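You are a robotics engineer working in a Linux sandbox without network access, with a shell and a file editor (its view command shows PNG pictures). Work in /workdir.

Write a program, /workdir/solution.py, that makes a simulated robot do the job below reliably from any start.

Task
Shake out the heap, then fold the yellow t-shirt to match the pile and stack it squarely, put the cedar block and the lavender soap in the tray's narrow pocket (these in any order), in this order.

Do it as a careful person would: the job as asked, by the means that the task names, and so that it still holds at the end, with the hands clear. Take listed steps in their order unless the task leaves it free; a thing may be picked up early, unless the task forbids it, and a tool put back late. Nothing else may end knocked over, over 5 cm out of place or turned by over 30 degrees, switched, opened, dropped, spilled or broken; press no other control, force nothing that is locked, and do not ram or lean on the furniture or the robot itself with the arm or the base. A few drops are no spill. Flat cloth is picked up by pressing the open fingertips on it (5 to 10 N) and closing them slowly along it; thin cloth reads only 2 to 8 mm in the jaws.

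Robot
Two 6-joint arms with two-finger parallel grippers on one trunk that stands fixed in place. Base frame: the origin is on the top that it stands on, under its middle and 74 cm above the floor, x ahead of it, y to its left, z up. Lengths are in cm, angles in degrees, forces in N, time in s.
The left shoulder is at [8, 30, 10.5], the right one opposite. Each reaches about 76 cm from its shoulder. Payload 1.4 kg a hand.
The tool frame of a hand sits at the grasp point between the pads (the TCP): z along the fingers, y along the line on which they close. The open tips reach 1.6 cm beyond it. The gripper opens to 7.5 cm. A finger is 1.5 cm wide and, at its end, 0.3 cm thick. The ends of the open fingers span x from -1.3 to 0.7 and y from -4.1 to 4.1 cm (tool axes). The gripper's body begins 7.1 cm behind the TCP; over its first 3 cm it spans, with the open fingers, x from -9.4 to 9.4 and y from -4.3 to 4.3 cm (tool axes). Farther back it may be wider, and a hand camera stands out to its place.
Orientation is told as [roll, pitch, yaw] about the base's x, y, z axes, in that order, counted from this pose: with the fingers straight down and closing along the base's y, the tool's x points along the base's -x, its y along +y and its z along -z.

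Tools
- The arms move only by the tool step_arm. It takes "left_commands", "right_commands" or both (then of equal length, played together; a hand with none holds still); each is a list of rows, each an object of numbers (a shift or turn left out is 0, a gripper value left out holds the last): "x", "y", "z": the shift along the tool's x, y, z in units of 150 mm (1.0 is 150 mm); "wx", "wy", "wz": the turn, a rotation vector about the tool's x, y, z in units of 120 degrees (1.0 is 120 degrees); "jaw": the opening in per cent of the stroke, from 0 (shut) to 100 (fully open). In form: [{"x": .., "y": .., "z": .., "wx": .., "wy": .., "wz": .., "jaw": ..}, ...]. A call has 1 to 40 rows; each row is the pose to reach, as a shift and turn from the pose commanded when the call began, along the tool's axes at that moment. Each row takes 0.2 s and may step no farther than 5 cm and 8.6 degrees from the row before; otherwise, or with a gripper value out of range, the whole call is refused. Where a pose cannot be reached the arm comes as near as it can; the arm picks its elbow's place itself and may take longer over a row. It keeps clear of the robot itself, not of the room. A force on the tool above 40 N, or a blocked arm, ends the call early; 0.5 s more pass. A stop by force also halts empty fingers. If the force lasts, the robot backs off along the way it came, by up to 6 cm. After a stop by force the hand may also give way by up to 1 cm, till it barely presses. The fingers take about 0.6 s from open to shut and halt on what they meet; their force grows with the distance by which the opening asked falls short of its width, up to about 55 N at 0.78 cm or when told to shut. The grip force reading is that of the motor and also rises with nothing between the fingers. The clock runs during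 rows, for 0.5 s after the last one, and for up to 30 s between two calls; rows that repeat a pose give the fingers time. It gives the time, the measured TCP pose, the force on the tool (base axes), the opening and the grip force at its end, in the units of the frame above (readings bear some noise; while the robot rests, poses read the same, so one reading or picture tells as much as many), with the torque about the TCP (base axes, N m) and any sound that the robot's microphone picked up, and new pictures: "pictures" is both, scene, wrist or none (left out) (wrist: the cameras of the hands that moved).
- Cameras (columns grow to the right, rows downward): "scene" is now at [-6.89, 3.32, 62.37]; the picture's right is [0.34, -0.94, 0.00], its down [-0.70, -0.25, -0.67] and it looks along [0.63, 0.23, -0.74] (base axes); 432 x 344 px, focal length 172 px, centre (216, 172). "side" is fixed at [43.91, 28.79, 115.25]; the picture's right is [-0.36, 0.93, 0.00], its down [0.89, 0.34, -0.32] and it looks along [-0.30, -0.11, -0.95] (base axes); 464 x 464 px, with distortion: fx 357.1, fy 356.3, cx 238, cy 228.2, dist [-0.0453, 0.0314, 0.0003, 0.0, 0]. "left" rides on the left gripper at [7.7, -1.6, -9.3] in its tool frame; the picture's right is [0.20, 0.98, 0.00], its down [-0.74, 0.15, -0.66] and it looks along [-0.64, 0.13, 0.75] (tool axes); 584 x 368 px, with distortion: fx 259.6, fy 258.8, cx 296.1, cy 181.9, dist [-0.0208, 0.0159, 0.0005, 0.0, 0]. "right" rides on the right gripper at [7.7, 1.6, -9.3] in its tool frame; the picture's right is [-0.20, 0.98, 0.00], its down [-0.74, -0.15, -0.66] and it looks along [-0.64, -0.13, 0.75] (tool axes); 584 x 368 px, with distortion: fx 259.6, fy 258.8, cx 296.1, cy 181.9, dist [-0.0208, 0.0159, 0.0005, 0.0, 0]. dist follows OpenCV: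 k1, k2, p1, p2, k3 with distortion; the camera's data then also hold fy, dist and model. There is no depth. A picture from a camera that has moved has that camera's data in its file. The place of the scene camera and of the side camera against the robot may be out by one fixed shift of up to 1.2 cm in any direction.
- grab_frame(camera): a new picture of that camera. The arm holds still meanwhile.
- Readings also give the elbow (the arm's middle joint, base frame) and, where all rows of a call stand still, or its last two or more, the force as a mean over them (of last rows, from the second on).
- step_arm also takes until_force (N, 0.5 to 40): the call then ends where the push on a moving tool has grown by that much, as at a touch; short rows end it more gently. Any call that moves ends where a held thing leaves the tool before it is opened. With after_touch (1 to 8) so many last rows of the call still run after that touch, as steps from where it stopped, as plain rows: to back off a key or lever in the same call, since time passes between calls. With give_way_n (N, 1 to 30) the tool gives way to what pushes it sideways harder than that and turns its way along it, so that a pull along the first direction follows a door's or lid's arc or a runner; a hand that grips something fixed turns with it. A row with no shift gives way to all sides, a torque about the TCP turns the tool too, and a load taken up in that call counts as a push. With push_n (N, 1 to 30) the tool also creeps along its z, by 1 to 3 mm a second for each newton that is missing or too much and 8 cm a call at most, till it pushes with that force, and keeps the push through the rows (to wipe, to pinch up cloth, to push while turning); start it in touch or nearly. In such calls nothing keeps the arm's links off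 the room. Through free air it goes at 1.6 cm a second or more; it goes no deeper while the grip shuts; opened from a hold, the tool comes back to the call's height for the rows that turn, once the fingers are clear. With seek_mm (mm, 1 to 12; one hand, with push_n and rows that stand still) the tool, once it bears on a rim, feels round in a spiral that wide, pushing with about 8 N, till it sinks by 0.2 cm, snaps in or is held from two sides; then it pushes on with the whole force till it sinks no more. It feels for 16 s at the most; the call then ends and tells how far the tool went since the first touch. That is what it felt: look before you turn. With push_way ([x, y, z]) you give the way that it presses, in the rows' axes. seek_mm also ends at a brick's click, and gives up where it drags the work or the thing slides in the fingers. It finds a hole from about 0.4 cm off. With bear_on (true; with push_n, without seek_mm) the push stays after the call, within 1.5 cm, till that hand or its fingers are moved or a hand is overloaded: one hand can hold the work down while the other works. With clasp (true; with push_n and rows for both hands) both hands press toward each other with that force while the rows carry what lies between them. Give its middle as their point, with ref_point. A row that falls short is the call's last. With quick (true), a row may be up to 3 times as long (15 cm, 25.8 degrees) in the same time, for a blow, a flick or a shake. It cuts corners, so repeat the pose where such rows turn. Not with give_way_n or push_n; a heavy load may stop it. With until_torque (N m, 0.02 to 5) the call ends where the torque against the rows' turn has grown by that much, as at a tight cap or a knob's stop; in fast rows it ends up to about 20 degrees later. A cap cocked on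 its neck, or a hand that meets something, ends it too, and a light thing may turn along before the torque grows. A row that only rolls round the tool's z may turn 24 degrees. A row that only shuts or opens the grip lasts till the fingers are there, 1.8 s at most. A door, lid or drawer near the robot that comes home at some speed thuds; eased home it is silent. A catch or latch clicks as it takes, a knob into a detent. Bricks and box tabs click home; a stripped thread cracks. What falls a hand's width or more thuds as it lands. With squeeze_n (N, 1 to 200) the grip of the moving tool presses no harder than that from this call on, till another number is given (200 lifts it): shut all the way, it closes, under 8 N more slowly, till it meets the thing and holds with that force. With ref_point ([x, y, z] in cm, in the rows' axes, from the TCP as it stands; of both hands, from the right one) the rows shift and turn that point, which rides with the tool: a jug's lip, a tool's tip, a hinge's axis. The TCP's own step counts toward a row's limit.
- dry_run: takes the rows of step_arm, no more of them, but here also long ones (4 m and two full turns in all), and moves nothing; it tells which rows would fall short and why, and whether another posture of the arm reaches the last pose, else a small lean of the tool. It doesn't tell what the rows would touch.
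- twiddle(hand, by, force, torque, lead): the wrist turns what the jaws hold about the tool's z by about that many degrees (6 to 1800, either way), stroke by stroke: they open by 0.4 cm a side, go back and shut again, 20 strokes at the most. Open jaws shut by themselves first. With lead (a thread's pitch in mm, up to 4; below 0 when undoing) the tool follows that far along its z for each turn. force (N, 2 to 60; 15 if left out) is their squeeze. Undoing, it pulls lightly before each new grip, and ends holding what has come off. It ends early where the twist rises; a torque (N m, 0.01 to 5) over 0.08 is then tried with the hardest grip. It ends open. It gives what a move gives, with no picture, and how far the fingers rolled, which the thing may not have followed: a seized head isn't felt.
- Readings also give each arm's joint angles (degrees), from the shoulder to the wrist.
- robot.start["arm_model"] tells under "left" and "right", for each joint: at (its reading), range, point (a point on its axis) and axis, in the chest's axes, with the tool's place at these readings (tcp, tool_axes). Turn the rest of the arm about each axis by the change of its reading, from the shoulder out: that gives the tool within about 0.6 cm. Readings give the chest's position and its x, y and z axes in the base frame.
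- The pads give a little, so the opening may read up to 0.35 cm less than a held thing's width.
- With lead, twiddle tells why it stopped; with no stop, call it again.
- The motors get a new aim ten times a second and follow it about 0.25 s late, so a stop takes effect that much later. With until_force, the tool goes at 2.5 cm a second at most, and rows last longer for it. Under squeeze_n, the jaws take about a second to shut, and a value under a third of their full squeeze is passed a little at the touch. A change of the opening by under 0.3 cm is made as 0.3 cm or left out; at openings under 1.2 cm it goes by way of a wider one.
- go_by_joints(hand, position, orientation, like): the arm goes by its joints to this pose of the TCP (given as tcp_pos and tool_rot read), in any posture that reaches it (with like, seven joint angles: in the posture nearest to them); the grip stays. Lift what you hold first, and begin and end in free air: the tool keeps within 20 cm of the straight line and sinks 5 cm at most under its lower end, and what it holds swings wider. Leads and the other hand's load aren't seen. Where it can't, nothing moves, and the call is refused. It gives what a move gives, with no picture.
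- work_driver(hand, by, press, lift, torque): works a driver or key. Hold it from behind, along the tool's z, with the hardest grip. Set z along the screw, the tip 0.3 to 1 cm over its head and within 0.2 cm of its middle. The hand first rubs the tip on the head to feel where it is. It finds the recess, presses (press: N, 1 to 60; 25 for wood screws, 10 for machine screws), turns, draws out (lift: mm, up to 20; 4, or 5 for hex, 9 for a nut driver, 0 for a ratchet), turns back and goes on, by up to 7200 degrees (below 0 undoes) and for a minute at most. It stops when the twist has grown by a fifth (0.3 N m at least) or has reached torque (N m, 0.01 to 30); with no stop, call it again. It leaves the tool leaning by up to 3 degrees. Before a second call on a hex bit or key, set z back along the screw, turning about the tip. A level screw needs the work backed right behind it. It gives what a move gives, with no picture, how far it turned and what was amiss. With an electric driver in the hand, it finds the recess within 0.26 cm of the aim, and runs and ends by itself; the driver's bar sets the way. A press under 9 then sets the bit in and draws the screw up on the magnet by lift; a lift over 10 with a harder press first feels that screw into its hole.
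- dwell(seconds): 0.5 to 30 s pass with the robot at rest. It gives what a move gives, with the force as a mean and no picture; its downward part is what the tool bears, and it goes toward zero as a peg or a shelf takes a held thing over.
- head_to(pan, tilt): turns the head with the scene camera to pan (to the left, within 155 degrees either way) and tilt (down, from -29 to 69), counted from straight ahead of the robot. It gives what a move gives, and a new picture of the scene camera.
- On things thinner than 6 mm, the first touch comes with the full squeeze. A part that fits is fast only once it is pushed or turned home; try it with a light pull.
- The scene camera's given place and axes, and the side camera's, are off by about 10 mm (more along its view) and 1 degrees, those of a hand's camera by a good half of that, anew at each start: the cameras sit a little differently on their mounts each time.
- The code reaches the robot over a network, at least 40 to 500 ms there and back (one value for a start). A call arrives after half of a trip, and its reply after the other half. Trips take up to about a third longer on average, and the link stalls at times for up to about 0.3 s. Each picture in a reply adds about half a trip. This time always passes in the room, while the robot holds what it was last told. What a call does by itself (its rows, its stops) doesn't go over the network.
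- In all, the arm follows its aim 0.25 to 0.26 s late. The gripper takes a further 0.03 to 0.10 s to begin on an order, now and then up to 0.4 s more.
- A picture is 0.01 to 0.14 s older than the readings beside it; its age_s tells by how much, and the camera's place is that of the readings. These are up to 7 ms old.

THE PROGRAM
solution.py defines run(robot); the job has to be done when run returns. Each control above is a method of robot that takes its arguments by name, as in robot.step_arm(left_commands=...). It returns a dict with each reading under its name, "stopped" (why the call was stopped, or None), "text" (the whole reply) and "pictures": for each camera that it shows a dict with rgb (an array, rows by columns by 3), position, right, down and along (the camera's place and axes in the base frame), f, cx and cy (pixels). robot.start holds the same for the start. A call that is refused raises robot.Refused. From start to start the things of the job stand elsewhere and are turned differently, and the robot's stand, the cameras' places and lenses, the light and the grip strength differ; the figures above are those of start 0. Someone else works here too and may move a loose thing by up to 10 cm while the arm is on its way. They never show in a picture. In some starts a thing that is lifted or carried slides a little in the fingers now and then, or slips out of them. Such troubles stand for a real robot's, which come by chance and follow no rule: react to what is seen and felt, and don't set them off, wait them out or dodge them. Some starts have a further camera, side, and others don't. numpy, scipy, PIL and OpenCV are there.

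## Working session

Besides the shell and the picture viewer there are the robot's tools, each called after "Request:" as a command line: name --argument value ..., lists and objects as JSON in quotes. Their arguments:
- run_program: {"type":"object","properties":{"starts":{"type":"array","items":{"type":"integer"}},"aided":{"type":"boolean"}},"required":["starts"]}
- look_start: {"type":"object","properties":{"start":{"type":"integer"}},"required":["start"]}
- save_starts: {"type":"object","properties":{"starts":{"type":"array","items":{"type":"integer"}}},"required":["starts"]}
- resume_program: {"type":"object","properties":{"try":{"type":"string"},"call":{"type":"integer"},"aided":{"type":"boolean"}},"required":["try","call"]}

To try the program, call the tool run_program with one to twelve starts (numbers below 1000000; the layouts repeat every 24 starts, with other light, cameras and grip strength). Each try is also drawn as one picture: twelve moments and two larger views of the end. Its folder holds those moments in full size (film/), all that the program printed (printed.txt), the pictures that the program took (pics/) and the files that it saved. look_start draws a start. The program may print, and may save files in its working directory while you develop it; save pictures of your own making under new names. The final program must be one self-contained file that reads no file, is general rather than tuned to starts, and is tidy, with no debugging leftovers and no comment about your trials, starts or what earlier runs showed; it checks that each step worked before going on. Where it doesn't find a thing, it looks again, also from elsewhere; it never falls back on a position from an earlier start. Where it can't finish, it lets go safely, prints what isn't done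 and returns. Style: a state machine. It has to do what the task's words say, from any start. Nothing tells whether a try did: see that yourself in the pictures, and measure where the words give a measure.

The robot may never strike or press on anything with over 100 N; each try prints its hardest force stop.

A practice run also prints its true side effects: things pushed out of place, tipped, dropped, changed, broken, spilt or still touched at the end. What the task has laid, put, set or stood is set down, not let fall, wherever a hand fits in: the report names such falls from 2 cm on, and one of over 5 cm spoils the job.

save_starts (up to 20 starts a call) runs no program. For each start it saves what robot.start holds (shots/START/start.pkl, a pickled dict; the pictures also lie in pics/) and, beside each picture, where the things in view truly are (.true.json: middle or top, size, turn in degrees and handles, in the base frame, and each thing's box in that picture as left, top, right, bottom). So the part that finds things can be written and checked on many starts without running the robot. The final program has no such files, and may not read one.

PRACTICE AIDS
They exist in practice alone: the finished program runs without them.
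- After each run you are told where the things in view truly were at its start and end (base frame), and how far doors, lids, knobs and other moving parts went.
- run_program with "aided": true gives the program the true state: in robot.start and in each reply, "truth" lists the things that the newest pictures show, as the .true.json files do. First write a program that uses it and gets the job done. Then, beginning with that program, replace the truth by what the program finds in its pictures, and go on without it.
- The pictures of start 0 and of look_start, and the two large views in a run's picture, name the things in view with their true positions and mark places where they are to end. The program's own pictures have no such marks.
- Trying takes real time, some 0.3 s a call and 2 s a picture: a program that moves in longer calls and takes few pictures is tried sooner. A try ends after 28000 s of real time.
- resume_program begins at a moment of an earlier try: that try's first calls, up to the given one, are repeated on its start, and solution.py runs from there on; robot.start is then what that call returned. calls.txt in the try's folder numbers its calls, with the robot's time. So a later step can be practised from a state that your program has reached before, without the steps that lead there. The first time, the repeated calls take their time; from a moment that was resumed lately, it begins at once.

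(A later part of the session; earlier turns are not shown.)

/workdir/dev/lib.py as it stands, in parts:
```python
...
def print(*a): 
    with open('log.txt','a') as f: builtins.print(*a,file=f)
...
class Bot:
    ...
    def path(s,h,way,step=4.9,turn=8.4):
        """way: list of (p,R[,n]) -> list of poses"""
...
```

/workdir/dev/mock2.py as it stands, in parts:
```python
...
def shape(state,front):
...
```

Request:
run_program --starts '[2040,2041,2043,2047,2049,2050,2053,2054,2055,2056,2057,2059]'

```text
start 2040: the program ran to its end; ended at 379 s after 140 calls; force stops 0; side effects: none; picture: runs/056_start2040/film.png
truly, at the start (base frame, cm): yellow t-shirt middle [27.8, 14.9, 3.2], its own corners (two of the hem, then the upper outer ends) [[35.7, 15.4, 0.1], [28.5, 14.5, 0.1], [22.8, 24.7, 0.1], [33.3, 7.2, 0.1]], the middle of its top edge [19.4, 17.1, 0.5], 20% lying open; cedar block middle [36.3, -16.6, 1.0], turned 81.0 degrees; tray's narrow pocket top [16.3, 63.0, 0.4], turned 90.0 degrees; lavender soap middle [28.9, -13.7, 1.0], turned 62.0 degrees; folded t-shirt middle [33.9, 63.2, 3.6], turned 91.0 degrees; folded t-shirt middle [33.1, 63.1, 1.5], turned 89.0 degrees; drawer tray middle [30.5, 63.0, 1.3], turned 90.0 degrees
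truly, at the end (base frame, cm): yellow t-shirt middle [37.0, 63.1, 6.0], its own corners (two of the hem, then the upper outer ends) [[28.2, 60.1, 5.3], [27.1, 68.9, 5.4], [34.4, 58.3, 5.9], [33.4, 66.9, 6.7]], the middle of its top edge [25.9, 63.3, 4.8], 26% lying open; cedar block middle [18.2, 67.5, 1.5], turned 86.0 degrees; tray's narrow pocket top [18.0, 64.2, 0.4], turned 87.0 degrees; lavender soap middle [17.6, 59.8, 1.5], turned 87.0 degrees
The shirt's edges lie within 1.7 cm of the pile's.

start 2041: the program ran to its end; ended at 387 s after 141 calls; force stops 0; side effects: none; picture: runs/056_start2041/film.png
truly, at the start (base frame, cm): yellow t-shirt middle [36.9, 11.7, 3.2], its own corners (two of the hem, then the upper outer ends) [[44.7, 10.2, 0.1], [37.5, 11.2, 0.1], [34.5, 22.4, 0.1], [40.4, 2.9, 0.1]], the middle of its top edge [29.3, 15.9, 0.5], 20% lying open; cedar block middle [36.6, -17.8, 1.0], turned 92.0 degrees; tray's narrow pocket top [16.3, 63.0, 0.4], turned 90.0 degrees; lavender soap middle [26.5, -16.6, 1.0], turned 67.0 degrees; folded t-shirt middle [33.9, 63.2, 3.6], turned 91.0 degrees; folded t-shirt middle [33.1, 63.1, 1.5], turned 89.0 degrees; drawer tray middle [30.5, 63.0, 1.3], turned 90.0 degrees
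truly, at the end (base frame, cm): yellow t-shirt middle [35.7, 62.4, 6.0], its own corners (two of the hem, then the upper outer ends) [[29.3, 62.3, 5.4], [28.0, 67.4, 5.1], [32.5, 57.8, 6.2], [29.7, 66.3, 6.6]], the middle of its top edge [23.3, 61.4, 4.3], 27% lying open; cedar block middle [17.4, 67.0, 1.5], turned 88.0 degrees; tray's narrow pocket top [17.6, 63.3, 0.4], turned 88.0 degrees; lavender soap middle [17.3, 59.4, 1.5], turned 87.0 degrees
The shirt's edges lie within 1.3 cm of the pile's.

start 2043: the program ran to its end; ended at 414 s after 154 calls; force stops 0; side effects: none; picture: runs/056_start2043/film.png
truly, at the start (base frame, cm): yellow t-shirt middle [37.3, 10.1, 3.2], its own corners (two of the hem, then the upper outer ends) [[45.1, 11.1, 0.1], [38.0, 9.7, 0.1], [31.6, 19.5, 0.1], [43.3, 2.8, 0.1]], the middle of its top edge [28.7, 11.7, 0.5], 20% lying open; cedar block middle [38.6, -17.5, 1.0], turned 89.0 degrees; tray's narrow pocket top [13.2, 63.1, 0.4], turned 92.0 degrees; lavender soap middle [28.6, -15.5, 1.0], turned 103.0 degrees; folded t-shirt middle [30.7, 64.0, 3.6], turned 93.0 degrees; folded t-shirt middle [29.7, 63.7, 1.5], turned 91.0 degrees; drawer tray middle [27.4, 63.6, 1.3], turned 92.0 degrees
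truly, at the end (base frame, cm): yellow t-shirt middle [32.6, 64.5, 5.9], its own corners (two of the hem, then the upper outer ends) [[24.9, 61.2, 4.8], [26.5, 73.2, 5.7], [29.7, 59.2, 5.7], [26.2, 67.6, 6.3]], the middle of its top edge [19.9, 64.4, 4.6], 29% lying open; cedar block middle [14.0, 67.7, 1.5], turned 91.0 degrees; tray's narrow pocket top [14.2, 63.9, 0.4], turned 90.0 degrees; lavender soap middle [14.0, 60.1, 1.5], turned -90.0 degrees
draw_up: the fingers caught too little cloth
The shirt's edges lie within 0.3 cm of the pile's.

start 2047: the program ran to its end; ended at 420 s after 144 calls; force stops 0; side effects: none; picture: runs/056_start2047/film.png
truly, at the start (base frame, cm): yellow t-shirt middle [19.6, 3.9, 3.2], its own corners (two of the hem, then the upper outer ends) [[27.5, 3.1, 0.1], [20.3, 3.5, 0.1], [16.4, 14.5, 0.1], [23.8, -4.6, 0.1]], the middle of its top edge [11.8, 7.6, 0.5], 21% lying open; cedar block middle [34.1, -22.0, 1.0], turned 88.0 degrees; tray's narrow pocket top [11.3, 58.0, 0.4], turned 90.0 degrees; lavender soap middle [20.8, -22.2, 1.0], turned 81.0 degrees; folded t-shirt middle [28.9, 58.2, 3.6], turned 91.0 degrees; folded t-shirt middle [28.1, 58.1, 1.5], turned 89.0 degrees; drawer tray middle [25.5, 58.0, 1.3], turned 90.0 degrees
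truly, at the end (base frame, cm): yellow t-shirt middle [31.8, 57.9, 5.7], its own corners (two of the hem, then the upper outer ends) [[24.4, 53.0, 5.2], [24.6, 66.0, 5.1], [27.1, 54.8, 5.2], [27.5, 63.3, 5.9]], the middle of its top edge [19.2, 57.5, 4.8], 31% lying open; cedar block middle [13.2, 63.1, 1.5], turned 89.0 degrees; tray's narrow pocket top [13.1, 59.1, 0.4], turned 87.0 degrees; lavender soap middle [12.2, 55.6, 1.5], turned 86.0 degrees
The shirt's edges lie within 2.6 cm of the pile's.
Not done: the shirt is not in its place.

start 2049: the program ran to its end; ended at 410 s after 140 calls; force stops 0; side effects: none; picture: runs/056_start2049/film.png
truly, at the start (base frame, cm): yellow t-shirt middle [33.5, 8.4, 3.2], its own corners (two of the hem, then the upper outer ends) [[41.4, 7.8, 0.1], [34.1, 8.0, 0.1], [29.9, 18.8, 0.1], [37.9, 0.1, 0.1]], the middle of its top edge [25.5, 11.8, 0.5], 21% lying open; cedar block middle [39.7, -13.0, 1.0], turned 90.0 degrees; tray's narrow pocket top [16.3, 63.0, 0.4], turned 90.0 degrees; lavender soap middle [27.1, -13.1, 1.0], turned 85.0 degrees; folded t-shirt middle [33.9, 63.2, 3.6], turned 91.0 degrees; folded t-shirt middle [33.1, 63.1, 1.5], turned 89.0 degrees; drawer tray middle [30.5, 63.0, 1.3], turned 90.0 degrees
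truly, at the end (base frame, cm): yellow t-shirt middle [36.9, 62.9, 6.0], its own corners (two of the hem, then the upper outer ends) [[30.1, 62.6, 5.8], [28.2, 68.2, 5.2], [34.9, 57.2, 5.7], [32.8, 66.5, 6.2]], the middle of its top edge [24.6, 62.8, 4.8], 27% lying open; cedar block middle [18.2, 67.6, 1.5], turned 87.0 degrees; tray's narrow pocket top [18.0, 63.9, 0.4], turned 88.0 degrees; lavender soap middle [17.8, 60.0, 1.5], turned 87.0 degrees
The shirt's edges lie within 1.2 cm of the pile's.

start 2050: the program ran to its end; ended at 452 s after 164 calls; force stops 0; side effects: none; picture: runs/056_start2050/film.png
truly, at the start (base frame, cm): yellow t-shirt middle [21.2, 0.7, 3.2], its own corners (two of the hem, then the upper outer ends) [[28.8, 3.2, 0.1], [22.0, 0.5, 0.1], [14.0, 9.0, 0.1], [28.5, -5.3, 0.1]], the middle of its top edge [12.6, 0.8, 0.5], 21% lying open; cedar block middle [33.4, -19.1, 1.0], turned 82.0 degrees; tray's narrow pocket top [11.3, 58.0, 0.4], turned 90.0 degrees; lavender soap middle [21.2, -22.2, 1.0], turned 114.0 degrees; folded t-shirt middle [28.9, 58.2, 3.6], turned 91.0 degrees; folded t-shirt middle [28.1, 58.1, 1.5], turned 89.0 degrees; drawer tray middle [25.5, 58.0, 1.3], turned 90.0 degrees
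truly, at the end (base frame, cm): yellow t-shirt middle [31.5, 58.2, 5.9], its own corners (two of the hem, then the upper outer ends) [[22.5, 57.6, 5.3], [22.5, 63.8, 5.4], [28.7, 52.2, 5.9], [26.6, 64.1, 6.6]], the middle of its top edge [19.5, 58.8, 4.8], 27% lying open; cedar block middle [13.0, 62.3, 1.5], turned 87.0 degrees; tray's narrow pocket top [12.7, 59.0, 0.4], turned 87.0 degrees; lavender soap middle [12.5, 54.6, 1.5], turned -92.0 degrees
take_hem: the fingers caught too little cloth
fold_half: the fingers caught too little cloth
The shirt's edges lie within 0.7 cm of the pile's.

start 2053: the program ran to its end; ended at 392 s after 150 calls; force stops 0; side effects: none; picture: runs/056_start2053/film.png
truly, at the start (base frame, cm): yellow t-shirt middle [30.5, -0.4, 3.2], its own corners (two of the hem, then the upper outer ends) [[37.9, 2.6, 0.1], [31.3, -0.5, 0.1], [22.6, 7.4, 0.1], [38.2, -5.9, 0.1]], the middle of its top edge [21.9, -1.0, 0.5], 21% lying open; cedar block middle [37.9, -25.5, 1.0], turned 116.0 degrees; tray's narrow pocket top [16.3, 53.0, 0.4], turned 90.0 degrees; lavender soap middle [28.1, -23.2, 1.0], turned 97.0 degrees; folded t-shirt middle [33.9, 53.2, 3.6], turned 91.0 degrees; folded t-shirt middle [33.1, 53.1, 1.5], turned 89.0 degrees; drawer tray middle [30.5, 53.0, 1.3], turned 90.0 degrees
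truly, at the end (base frame, cm): yellow t-shirt middle [35.8, 53.6, 6.0], its own corners (two of the hem, then the upper outer ends) [[29.0, 53.3, 5.3], [28.2, 58.4, 5.2], [32.9, 47.8, 5.6], [32.0, 58.2, 6.4]], the middle of its top edge [23.3, 52.8, 4.0], 28% lying open; cedar block middle [17.4, 56.8, 1.5], turned -90.0 degrees; tray's narrow pocket top [17.6, 53.0, 0.4], turned 89.0 degrees; lavender soap middle [17.0, 49.2, 1.5], turned -89.0 degrees
The shirt's edges lie within 0.9 cm of the pile's.
hand_over: the block does not show between the fingers

start 2054: the program ran to its end; ended at 373 s after 139 calls; force stops 0; side effects: none; picture: runs/056_start2054/film.png
truly, at the start (base frame, cm): yellow t-shirt middle [30.9, -0.4, 3.2], its own corners (two of the hem, then the upper outer ends) [[38.8, -1.1, 0.1], [31.5, -0.8, 0.1], [27.4, 10.1, 0.1], [35.2, -8.8, 0.1]], the middle of its top edge [22.9, 3.1, 0.5], 21% lying open; cedar block middle [36.5, -26.5, 1.0], turned 94.0 degrees; tray's narrow pocket top [12.5, 54.1, 0.4], turned 89.0 degrees; lavender soap middle [26.8, -27.1, 1.0], turned 84.0 degrees; folded t-shirt middle [30.1, 54.1, 3.6], turned 90.0 degrees; folded t-shirt middle [29.3, 54.0, 1.5], turned 88.0 degrees; drawer tray middle [26.7, 53.9, 1.3], turned 89.0 degrees
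truly, at the end (base frame, cm): yellow t-shirt middle [31.3, 54.1, 5.9], its own corners (two of the hem, then the upper outer ends) [[23.6, 53.3, 5.2], [23.7, 58.8, 5.3], [26.8, 49.3, 6.1], [25.4, 60.3, 6.2]], the middle of its top edge [19.2, 53.9, 4.5], 28% lying open; cedar block middle [13.0, 58.3, 1.5], turned -92.0 degrees; tray's narrow pocket top [13.3, 54.1, 0.4], turned 88.0 degrees; lavender soap middle [12.5, 50.6, 1.5], turned 87.0 degrees
The shirt's edges lie within 0.6 cm of the pile's.

start 2055: the program ran to its end; ended at 387 s after 152 calls; force stops 0; side effects: none; picture: runs/056_start2055/film.png
truly, at the start (base frame, cm): yellow t-shirt middle [22.7, 6.5, 3.2], its own corners (two of the hem, then the upper outer ends) [[30.5, 8.0, 0.1], [23.4, 6.3, 0.1], [16.5, 15.7, 0.1], [29.2, -0.4, 0.1]], the middle of its top edge [14.1, 7.7, 0.5], 20% lying open; cedar block middle [32.8, -21.9, 1.0], turned 98.0 degrees; tray's narrow pocket top [10.1, 57.9, 0.4], turned 91.0 degrees; lavender soap middle [21.1, -23.1, 1.0], turned 94.0 degrees; folded t-shirt middle [27.7, 58.3, 3.6], turned 91.0 degrees; folded t-shirt middle [26.9, 58.1, 1.5], turned 90.0 degrees; drawer tray middle [24.3, 58.0, 1.3], turned 91.0 degrees
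truly, at the end (base frame, cm): yellow t-shirt middle [30.3, 58.6, 5.9], its own corners (two of the hem, then the upper outer ends) [[21.0, 56.6, 4.9], [21.7, 64.5, 5.2], [26.8, 54.6, 5.6], [25.9, 62.5, 6.0]], the middle of its top edge [18.5, 57.4, 4.8], 27% lying open; cedar block middle [11.2, 62.8, 1.5], turned -93.0 degrees; tray's narrow pocket top [11.2, 59.0, 0.4], turned 88.0 degrees; lavender soap middle [10.4, 55.2, 1.5], turned -93.0 degrees
The shirt's edges lie within 1.0 cm of the pile's.
hand_over: the soap does not show between the fingers

start 2056: the program ran to its end; ended at 382 s after 143 calls; force stops 0; side effects: none; picture: runs/056_start2056/film.png
truly, at the start (base frame, cm): yellow t-shirt middle [21.7, 0.8, 3.2], its own corners (two of the hem, then the upper outer ends) [[29.5, 2.2, 0.1], [22.4, 0.6, 0.1], [15.7, 10.1, 0.1], [28.1, -6.2, 0.1]], the middle of its top edge [13.1, 2.1, 0.5], 21% lying open; cedar block middle [31.0, -21.0, 1.0], turned 110.0 degrees; tray's narrow pocket top [8.0, 59.8, 0.4], turned 86.0 degrees; lavender soap middle [22.6, -23.2, 1.0], turned 105.0 degrees; folded t-shirt middle [25.5, 58.9, 3.6], turned 87.0 degrees; folded t-shirt middle [24.8, 59.1, 1.5], turned 86.0 degrees; drawer tray middle [22.2, 58.9, 1.3], turned 86.0 degrees
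truly, at the end (base frame, cm): yellow t-shirt middle [28.2, 59.1, 5.9], its own corners (two of the hem, then the upper outer ends) [[20.4, 52.5, 5.0], [24.1, 68.6, 4.9], [24.0, 53.9, 6.1], [24.0, 64.6, 6.2]], the middle of its top edge [14.6, 60.2, 4.1], 31% lying open; cedar block middle [9.8, 63.9, 1.5], turned -96.0 degrees; tray's narrow pocket top [9.2, 60.4, 0.4], turned 84.0 degrees; lavender soap middle [8.6, 56.4, 1.5], turned -98.0 degrees
The shirt's edges lie within 0.9 cm of the pile's.

start 2057: the program ran to its end; ended at 373 s after 142 calls; force stops 0; side effects: none; picture: runs/056_start2057/film.png
truly, at the start (base frame, cm): yellow t-shirt middle [25.6, 12.6, 3.2], its own corners (two of the hem, then the upper outer ends) [[32.9, 15.8, 0.1], [26.4, 12.5, 0.1], [17.6, 20.2, 0.1], [33.4, 7.3, 0.1]], the middle of its top edge [17.0, 11.9, 0.5], 20% lying open; cedar block middle [37.2, -17.1, 1.0], turned 110.0 degrees; tray's narrow pocket top [13.0, 64.5, 0.4], turned 88.0 degrees; lavender soap middle [29.3, -15.1, 1.0], turned 108.0 degrees; folded t-shirt middle [30.6, 64.0, 3.6], turned 88.0 degrees; folded t-shirt middle [29.9, 64.0, 1.5], turned 87.0 degrees; drawer tray middle [27.2, 63.9, 1.3], turned 88.0 degrees
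truly, at the end (base frame, cm): yellow t-shirt middle [33.7, 63.8, 5.7], its own corners (two of the hem, then the upper outer ends) [[24.7, 62.9, 5.7], [25.3, 68.9, 5.4], [30.0, 58.9, 5.8], [28.3, 70.0, 6.4]], the middle of its top edge [22.4, 64.6, 4.8], 26% lying open; cedar block middle [15.1, 69.7, 1.5], turned -95.0 degrees; tray's narrow pocket top [14.9, 65.8, 0.4], turned 84.0 degrees; lavender soap middle [14.1, 62.1, 1.5], turned -96.0 degrees
The shirt's edges lie within 1.3 cm of the pile's.

start 2059: the program ran to its end; ended at 447 s after 170 calls; force stops 0; side effects: none; picture: runs/056_start2059/film.png
truly, at the start (base frame, cm): yellow t-shirt middle [18.6, 9.1, 3.2], its own corners (two of the hem, then the upper outer ends) [[26.3, 11.1, 0.1], [19.3, 8.9, 0.1], [11.8, 17.8, 0.1], [25.5, 2.7, 0.1]], the middle of its top edge [9.9, 9.7, 0.5], 21% lying open; cedar block middle [22.8, -15.7, 1.0], turned 73.0 degrees; tray's narrow pocket top [1.3, 63.0, 0.4], turned 90.0 degrees; lavender soap middle [14.6, -17.6, 1.0], turned 84.0 degrees; folded t-shirt middle [18.9, 63.2, 3.6], turned 91.0 degrees; folded t-shirt middle [18.1, 63.1, 1.5], turned 89.0 degrees; drawer tray middle [15.5, 63.0, 1.3], turned 90.0 degrees
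truly, at the end (base frame, cm): yellow t-shirt middle [21.5, 63.7, 5.9], its own corners (two of the hem, then the upper outer ends) [[12.6, 62.3, 5.8], [14.3, 67.7, 5.4], [16.9, 60.8, 6.4], [14.4, 65.8, 6.2]], the middle of its top edge [9.6, 62.0, 4.8], 29% lying open; cedar block middle [2.0, 68.0, 1.5], turned 87.0 degrees; tray's narrow pocket top [2.5, 64.4, 0.4], turned 87.0 degrees; lavender soap middle [1.6, 60.4, 1.5], turned -91.0 degrees
fold_far: the fingers caught too little cloth
The shirt's edges lie within 1.2 cm of the pile's.
```

```bash
cd /workdir/dev; cmp ../solution.py sol_056.py && echo same; rm -f ../out/a.png; WRIST=1 python3 final2.py 056 2040 2041 2043 2047 2049 2050 2053 2054 2055 2056 2057 2059; ls -la ../out/a.png; cat final2.py
```

```text
same
2040 c-1.4 f-0.1 R+0.5 L-0.0 21.5x19.3 f0.93
2041 c+0.5 f-0.5 R+0.8 L-0.4 22.9x19.4 f0.92
2043 c+0.3 f-0.2 R-0.5 L+1.0 23.0x19.4 f0.96
2047 c+0.1 f-0.0 R+2.0 L+1.0 23.0x21.9 f0.94
2049 c-0.3 f-0.0 R+0.6 L+0.1 22.6x19.6 f0.91
2050 c-0.4 f-0.4 R-0.8 L+0.2 22.2x18.4 f0.97
2053 c+0.7 f-0.6 R-1.0 L+1.4 23.0x19.4 f0.92
2054 c+0.2 f-0.7 R-0.5 L+0.8 22.4x19.2 f0.95
2055 c-0.7 f+0.1 R+0.0 L+1.0 22.3x19.9 f0.93
2056 c+0.9 f+0.4 R-1.1 L+1.2 24.1x19.0 f0.95
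2057 c-1.3 f-0.5 R+0.2 L-0.0 21.1x19.1 f0.95
2059 c-0.5 f+0.3 R+1.0 L+1.9 22.6x21.8 f0.89
-rw-r--r-- 1 agent agent 3139176 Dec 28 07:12 ../out/a.png
"""final2.py RUN starts.. -> out/a.png : for runs of the final build. Stack as the head saw it when near, in the tray's frame (pile's true outline red), and the last wrist view"""
import sys,glob,os,json
from cam import load,grid
G={}
for f in sorted(glob.glob('/workdir/src/[a-e]_*.py')): exec(compile(open(f).read(),f,'exec'),G)
globals().update({k:v for k,v in G.items() if k not in('load','grid')})
L=[];S=9
for s in sys.argv[2:]:
    d=f'/workdir/runs/{sys.argv[1]}_start{s}'; F=sorted(glob.glob(d+'/pics/*_scene.png'))
    mount,tint,front,right=calibrate(load(F[1]))
    T=json.load(open(f'/workdir/shots/{int(s)%24}/pics/000_side.true.json'))['things']
    tr=[t for t in T if t['name']=='drawer tray'][0]; pl=max([t for t in T if t['name']=='folded t-shirt'],key=lambda t:t['centre'][2])
    yaw=wrapped(tr['yaw']-90,180); off=np.array(pl['centre'][:2])-tr['centre'][:2]; off=np.array([off@heading(yaw),off@heading(yaw+90)]); py=wrapped(pl['yaw']-tr['yaw'],180)
    for f in F[::-1]:
        c=load(f)
        if abs(c['along'][1])>0.1: continue
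        pic=Picture(c,mount); p=Plan(pic,(-4,55),(-35,48),2.6,tint)
        if p.area(p.likeness('shirt')[p.y<15]>0.5)>200: t=p.frame(TRAY_LINES,vec(28,-5),-94,5,14); break
    else: print(s,'no stack'); continue
    a=np.arange(-14,20,1/S); b=np.arange(14,-14,-1/S); A,B=np.meshgrid(a,b)
    P=t.middle+A[...,None]*heading(t.yaw)+B[...,None]*heading(t.yaw+90)
    uv=pic.pixels(np.dstack([P,0*A+5.6])).astype(np.float32)
    im=cv2.remap(np.ascontiguousarray(c['rgb'][:,:,::-1]),uv[...,0],uv[...,1],cv2.INTER_CUBIC)
    p=Plan(pic,(-4,55),(-35,48),5.6,tint); m=p.sample((p.likeness('shirt')>np.where((p.rgb[...,1]>240)&(p.rgb[...,2]<225),.2,.5)),P)>0.5
    n,lab,st,_=cv2.connectedComponentsWithStats(m.astype(np.uint8)); m=ndimage.binary_fill_holes(lab==1+st[1:,4].argmax())
    Q=np.c_[A[m],B[m]]-off; u=Q@heading(py); v=Q@heading(py+90); q=lambda x:np.quantile(x,(.003,.997))
    e=np.r_[q(u)-(-11.45,11.45),q(v)-(-9.45,9.45)]*(-1,1,-1,1)
    txt='c%+.1f f%+.1f R%+.1f L%+.1f %.1fx%.1f f%.2f'%(*e,np.ptp(q(u)),np.ptp(q(v)),m.sum()/S**2/np.ptp(q(u))/np.ptp(q(v)))
    x=im.astype(np.float32); im=np.uint8(np.clip(x+0.8*(x-cv2.GaussianBlur(x,(0,0),14)).mean(2,keepdims=True),0,255))
    box=np.array([off+a*11.45*heading(py)+b*9.45*heading(py+90) for a,b in((1,1),(1,-1),(-1,-1),(-1,1))])
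    cv2.polylines(im,[np.int32(np.c_[(box[:,0]+14)*S,(14-box[:,1])*S])],True,(0,0,255),1)
    cv2.putText(im,s,(3,14),0,.5,(0,255,255),1); print(s,txt)
    w=cv2.imread(sorted(glob.glob(d+'/pics/*_left.png'))[-1]); w=cv2.resize(w[:300,70:520],None,fx=im.shape[0]/300,fy=im.shape[0]/300,interpolation=cv2.INTER_AREA)
    L.append(np.hstack([im,w]) if os.environ.get('WRIST') else im)
cv2.imwrite('/workdir/out/a.png',grid(L,2 if os.environ.get('WRIST') else 4))
```

View /workdir/out/a.png

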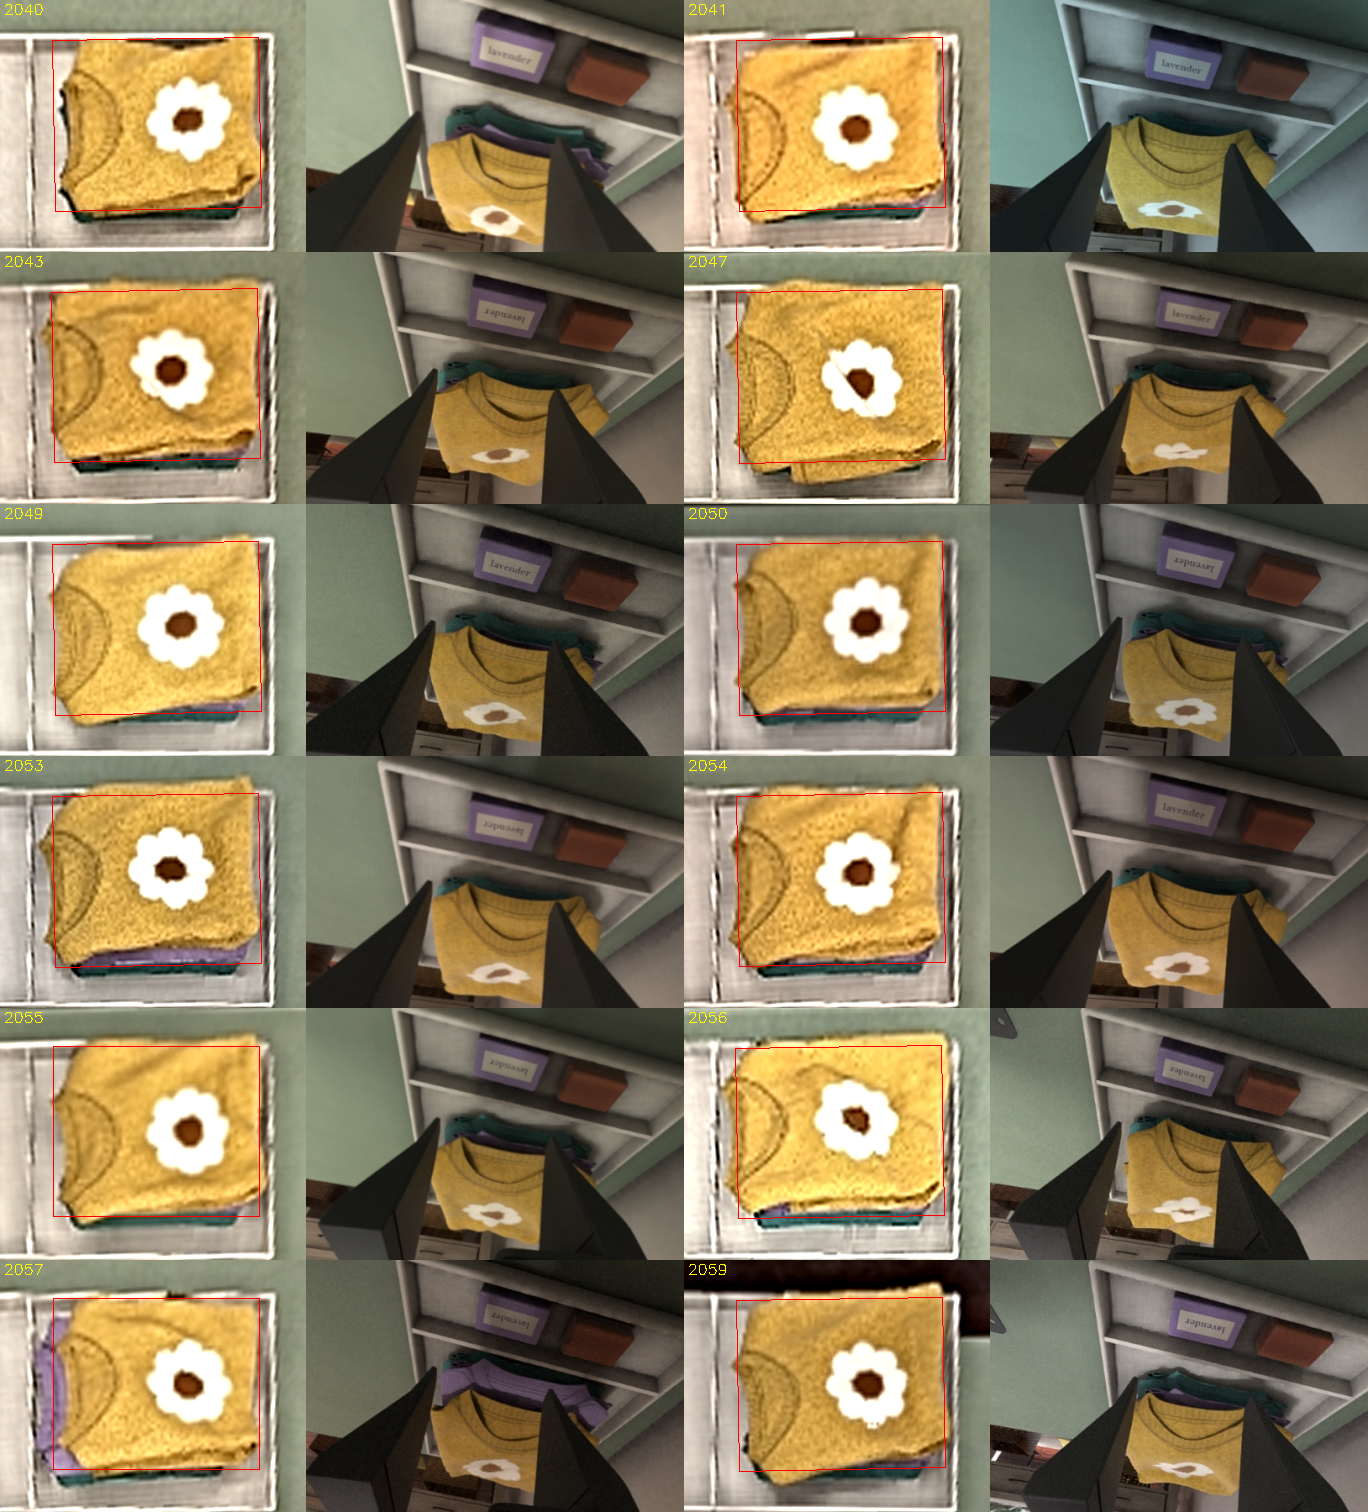

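```bash
cd /workdir/runs; ls 056_start2057; ls 056_start2057/film; for s in 2047 2057 2059; do echo == $s; cat 056_start$s/printed.txt | tail -30; done; ls | tail -20; ls ../dev
```

```text
calls.txt
film
film.png
pics
printed.txt
solution.py
00_0s.png
01_33s.png
02_63s.png
03_97s.png
04_141s.png
05_194s.png
06_225s.png
07_279s.png
08_306s.png
09_341s.png
10_351s.png
11_373s.png
== 2047
The shirt's edges lie within 2.6 cm of the pile's.
Not done: the shirt is not in its place.
== 2057
The shirt's edges lie within 1.3 cm of the pile's.
== 2059
fold_far: the fingers caught too little cloth
The shirt's edges lie within 1.2 cm of the pile's.
055_start633
055_start636
055_start639
055_start641
055_start650
055_start656
055_start662
055_start667
056_start2040
056_start2041
056_start2043
056_start2047
056_start2049
056_start2050
056_start2053
056_start2054
056_start2055
056_start2056
056_start2057
056_start2059
G.py
__pycache__
body.py
build.py
bulk.py
cam.py
d_move_051.py
e_job_015.py
e_job_019.py
e_job_024.py
e_job_028.py
e_job_031.py
e_job_032.py
e_job_035.py
e_job_038.py
e_job_040.py
e_job_044.py
e_job_048.py
e_job_051.py
e_job_052.py
e_job_053.py
e_job_056.py
ed.py
errs.sh
exp009.py
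exp017.py
exp019.py
exp_hand.py
exp_views.py
final.py
final2.py
gapcheck.py
holes.pkl
kin.py
lg.sh
lib.py
limit.py
lint.py
mock.py
mock2.py
mot.py
orth.py
ov.py
pics.py
plans.py
probe_base.py
probe_near.py
probe_sol.py
rec.pkl
sheet.py
shut.sh
sights.pkl
sol_048.py
sol_050.py
sol_051.py
sol_052.py
sol_053.py
sol_056.py
states.py
strip.py
stub_main.py
t_bare.py
t_cal.py
t_cal2.py
t_cal3.py
t_cal4.py
t_cal5.py
t_cal6.py
t_cal7.py
t_cal8.py
t_cal9.py
t_chk.py
t_chk2.py
t_corner.py
t_fit.py
t_fold.py
t_fold2.py
t_gap.py
t_geo.py
t_grip.py
t_grip2.py
t_grip3.py
t_hand.py
t_heap.py
t_hold.py
t_lax.py
t_lax2.py
t_map.py
t_map2.py
t_map3.py
t_opt.py
t_opt2.py
t_opt3.py
t_opt4.py
t_opt5.py
t_pinch.py
t_pinch2.py
t_pk.py
t_probe.py
t_probe2.py
t_prof.py
t_pull.py
t_reg.py
t_reg2.py
t_s1.py
t_shows.py
t_small.py
t_st.py
t_tip.py
t_tips.py
t_tray.py
t_two.py
t_views.py
t_wrist.py
timeline.py
variants.py
wrap.py
zoom.py
```

```bash
cd /workdir/runs; python3 - <<'E'
import cv2,numpy as np
L=[]
for s in (2047,2057,2059):
    im=cv2.imread(f'056_start{s}/film.png'); print(im.shape)
    h=im.shape[0]
    L.append(im[int(h*0.52):])
o=np.vstack(L); print(o.shape)
import os
if os.path.exists('../out/a.png'): os.remove('../out/a.png')
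cv2.imwrite('../out/a.png',o)
E
```

```text
(1000, 1280, 3)
(1000, 1280, 3)
(1000, 1280, 3)
(1440, 1280, 3)
```

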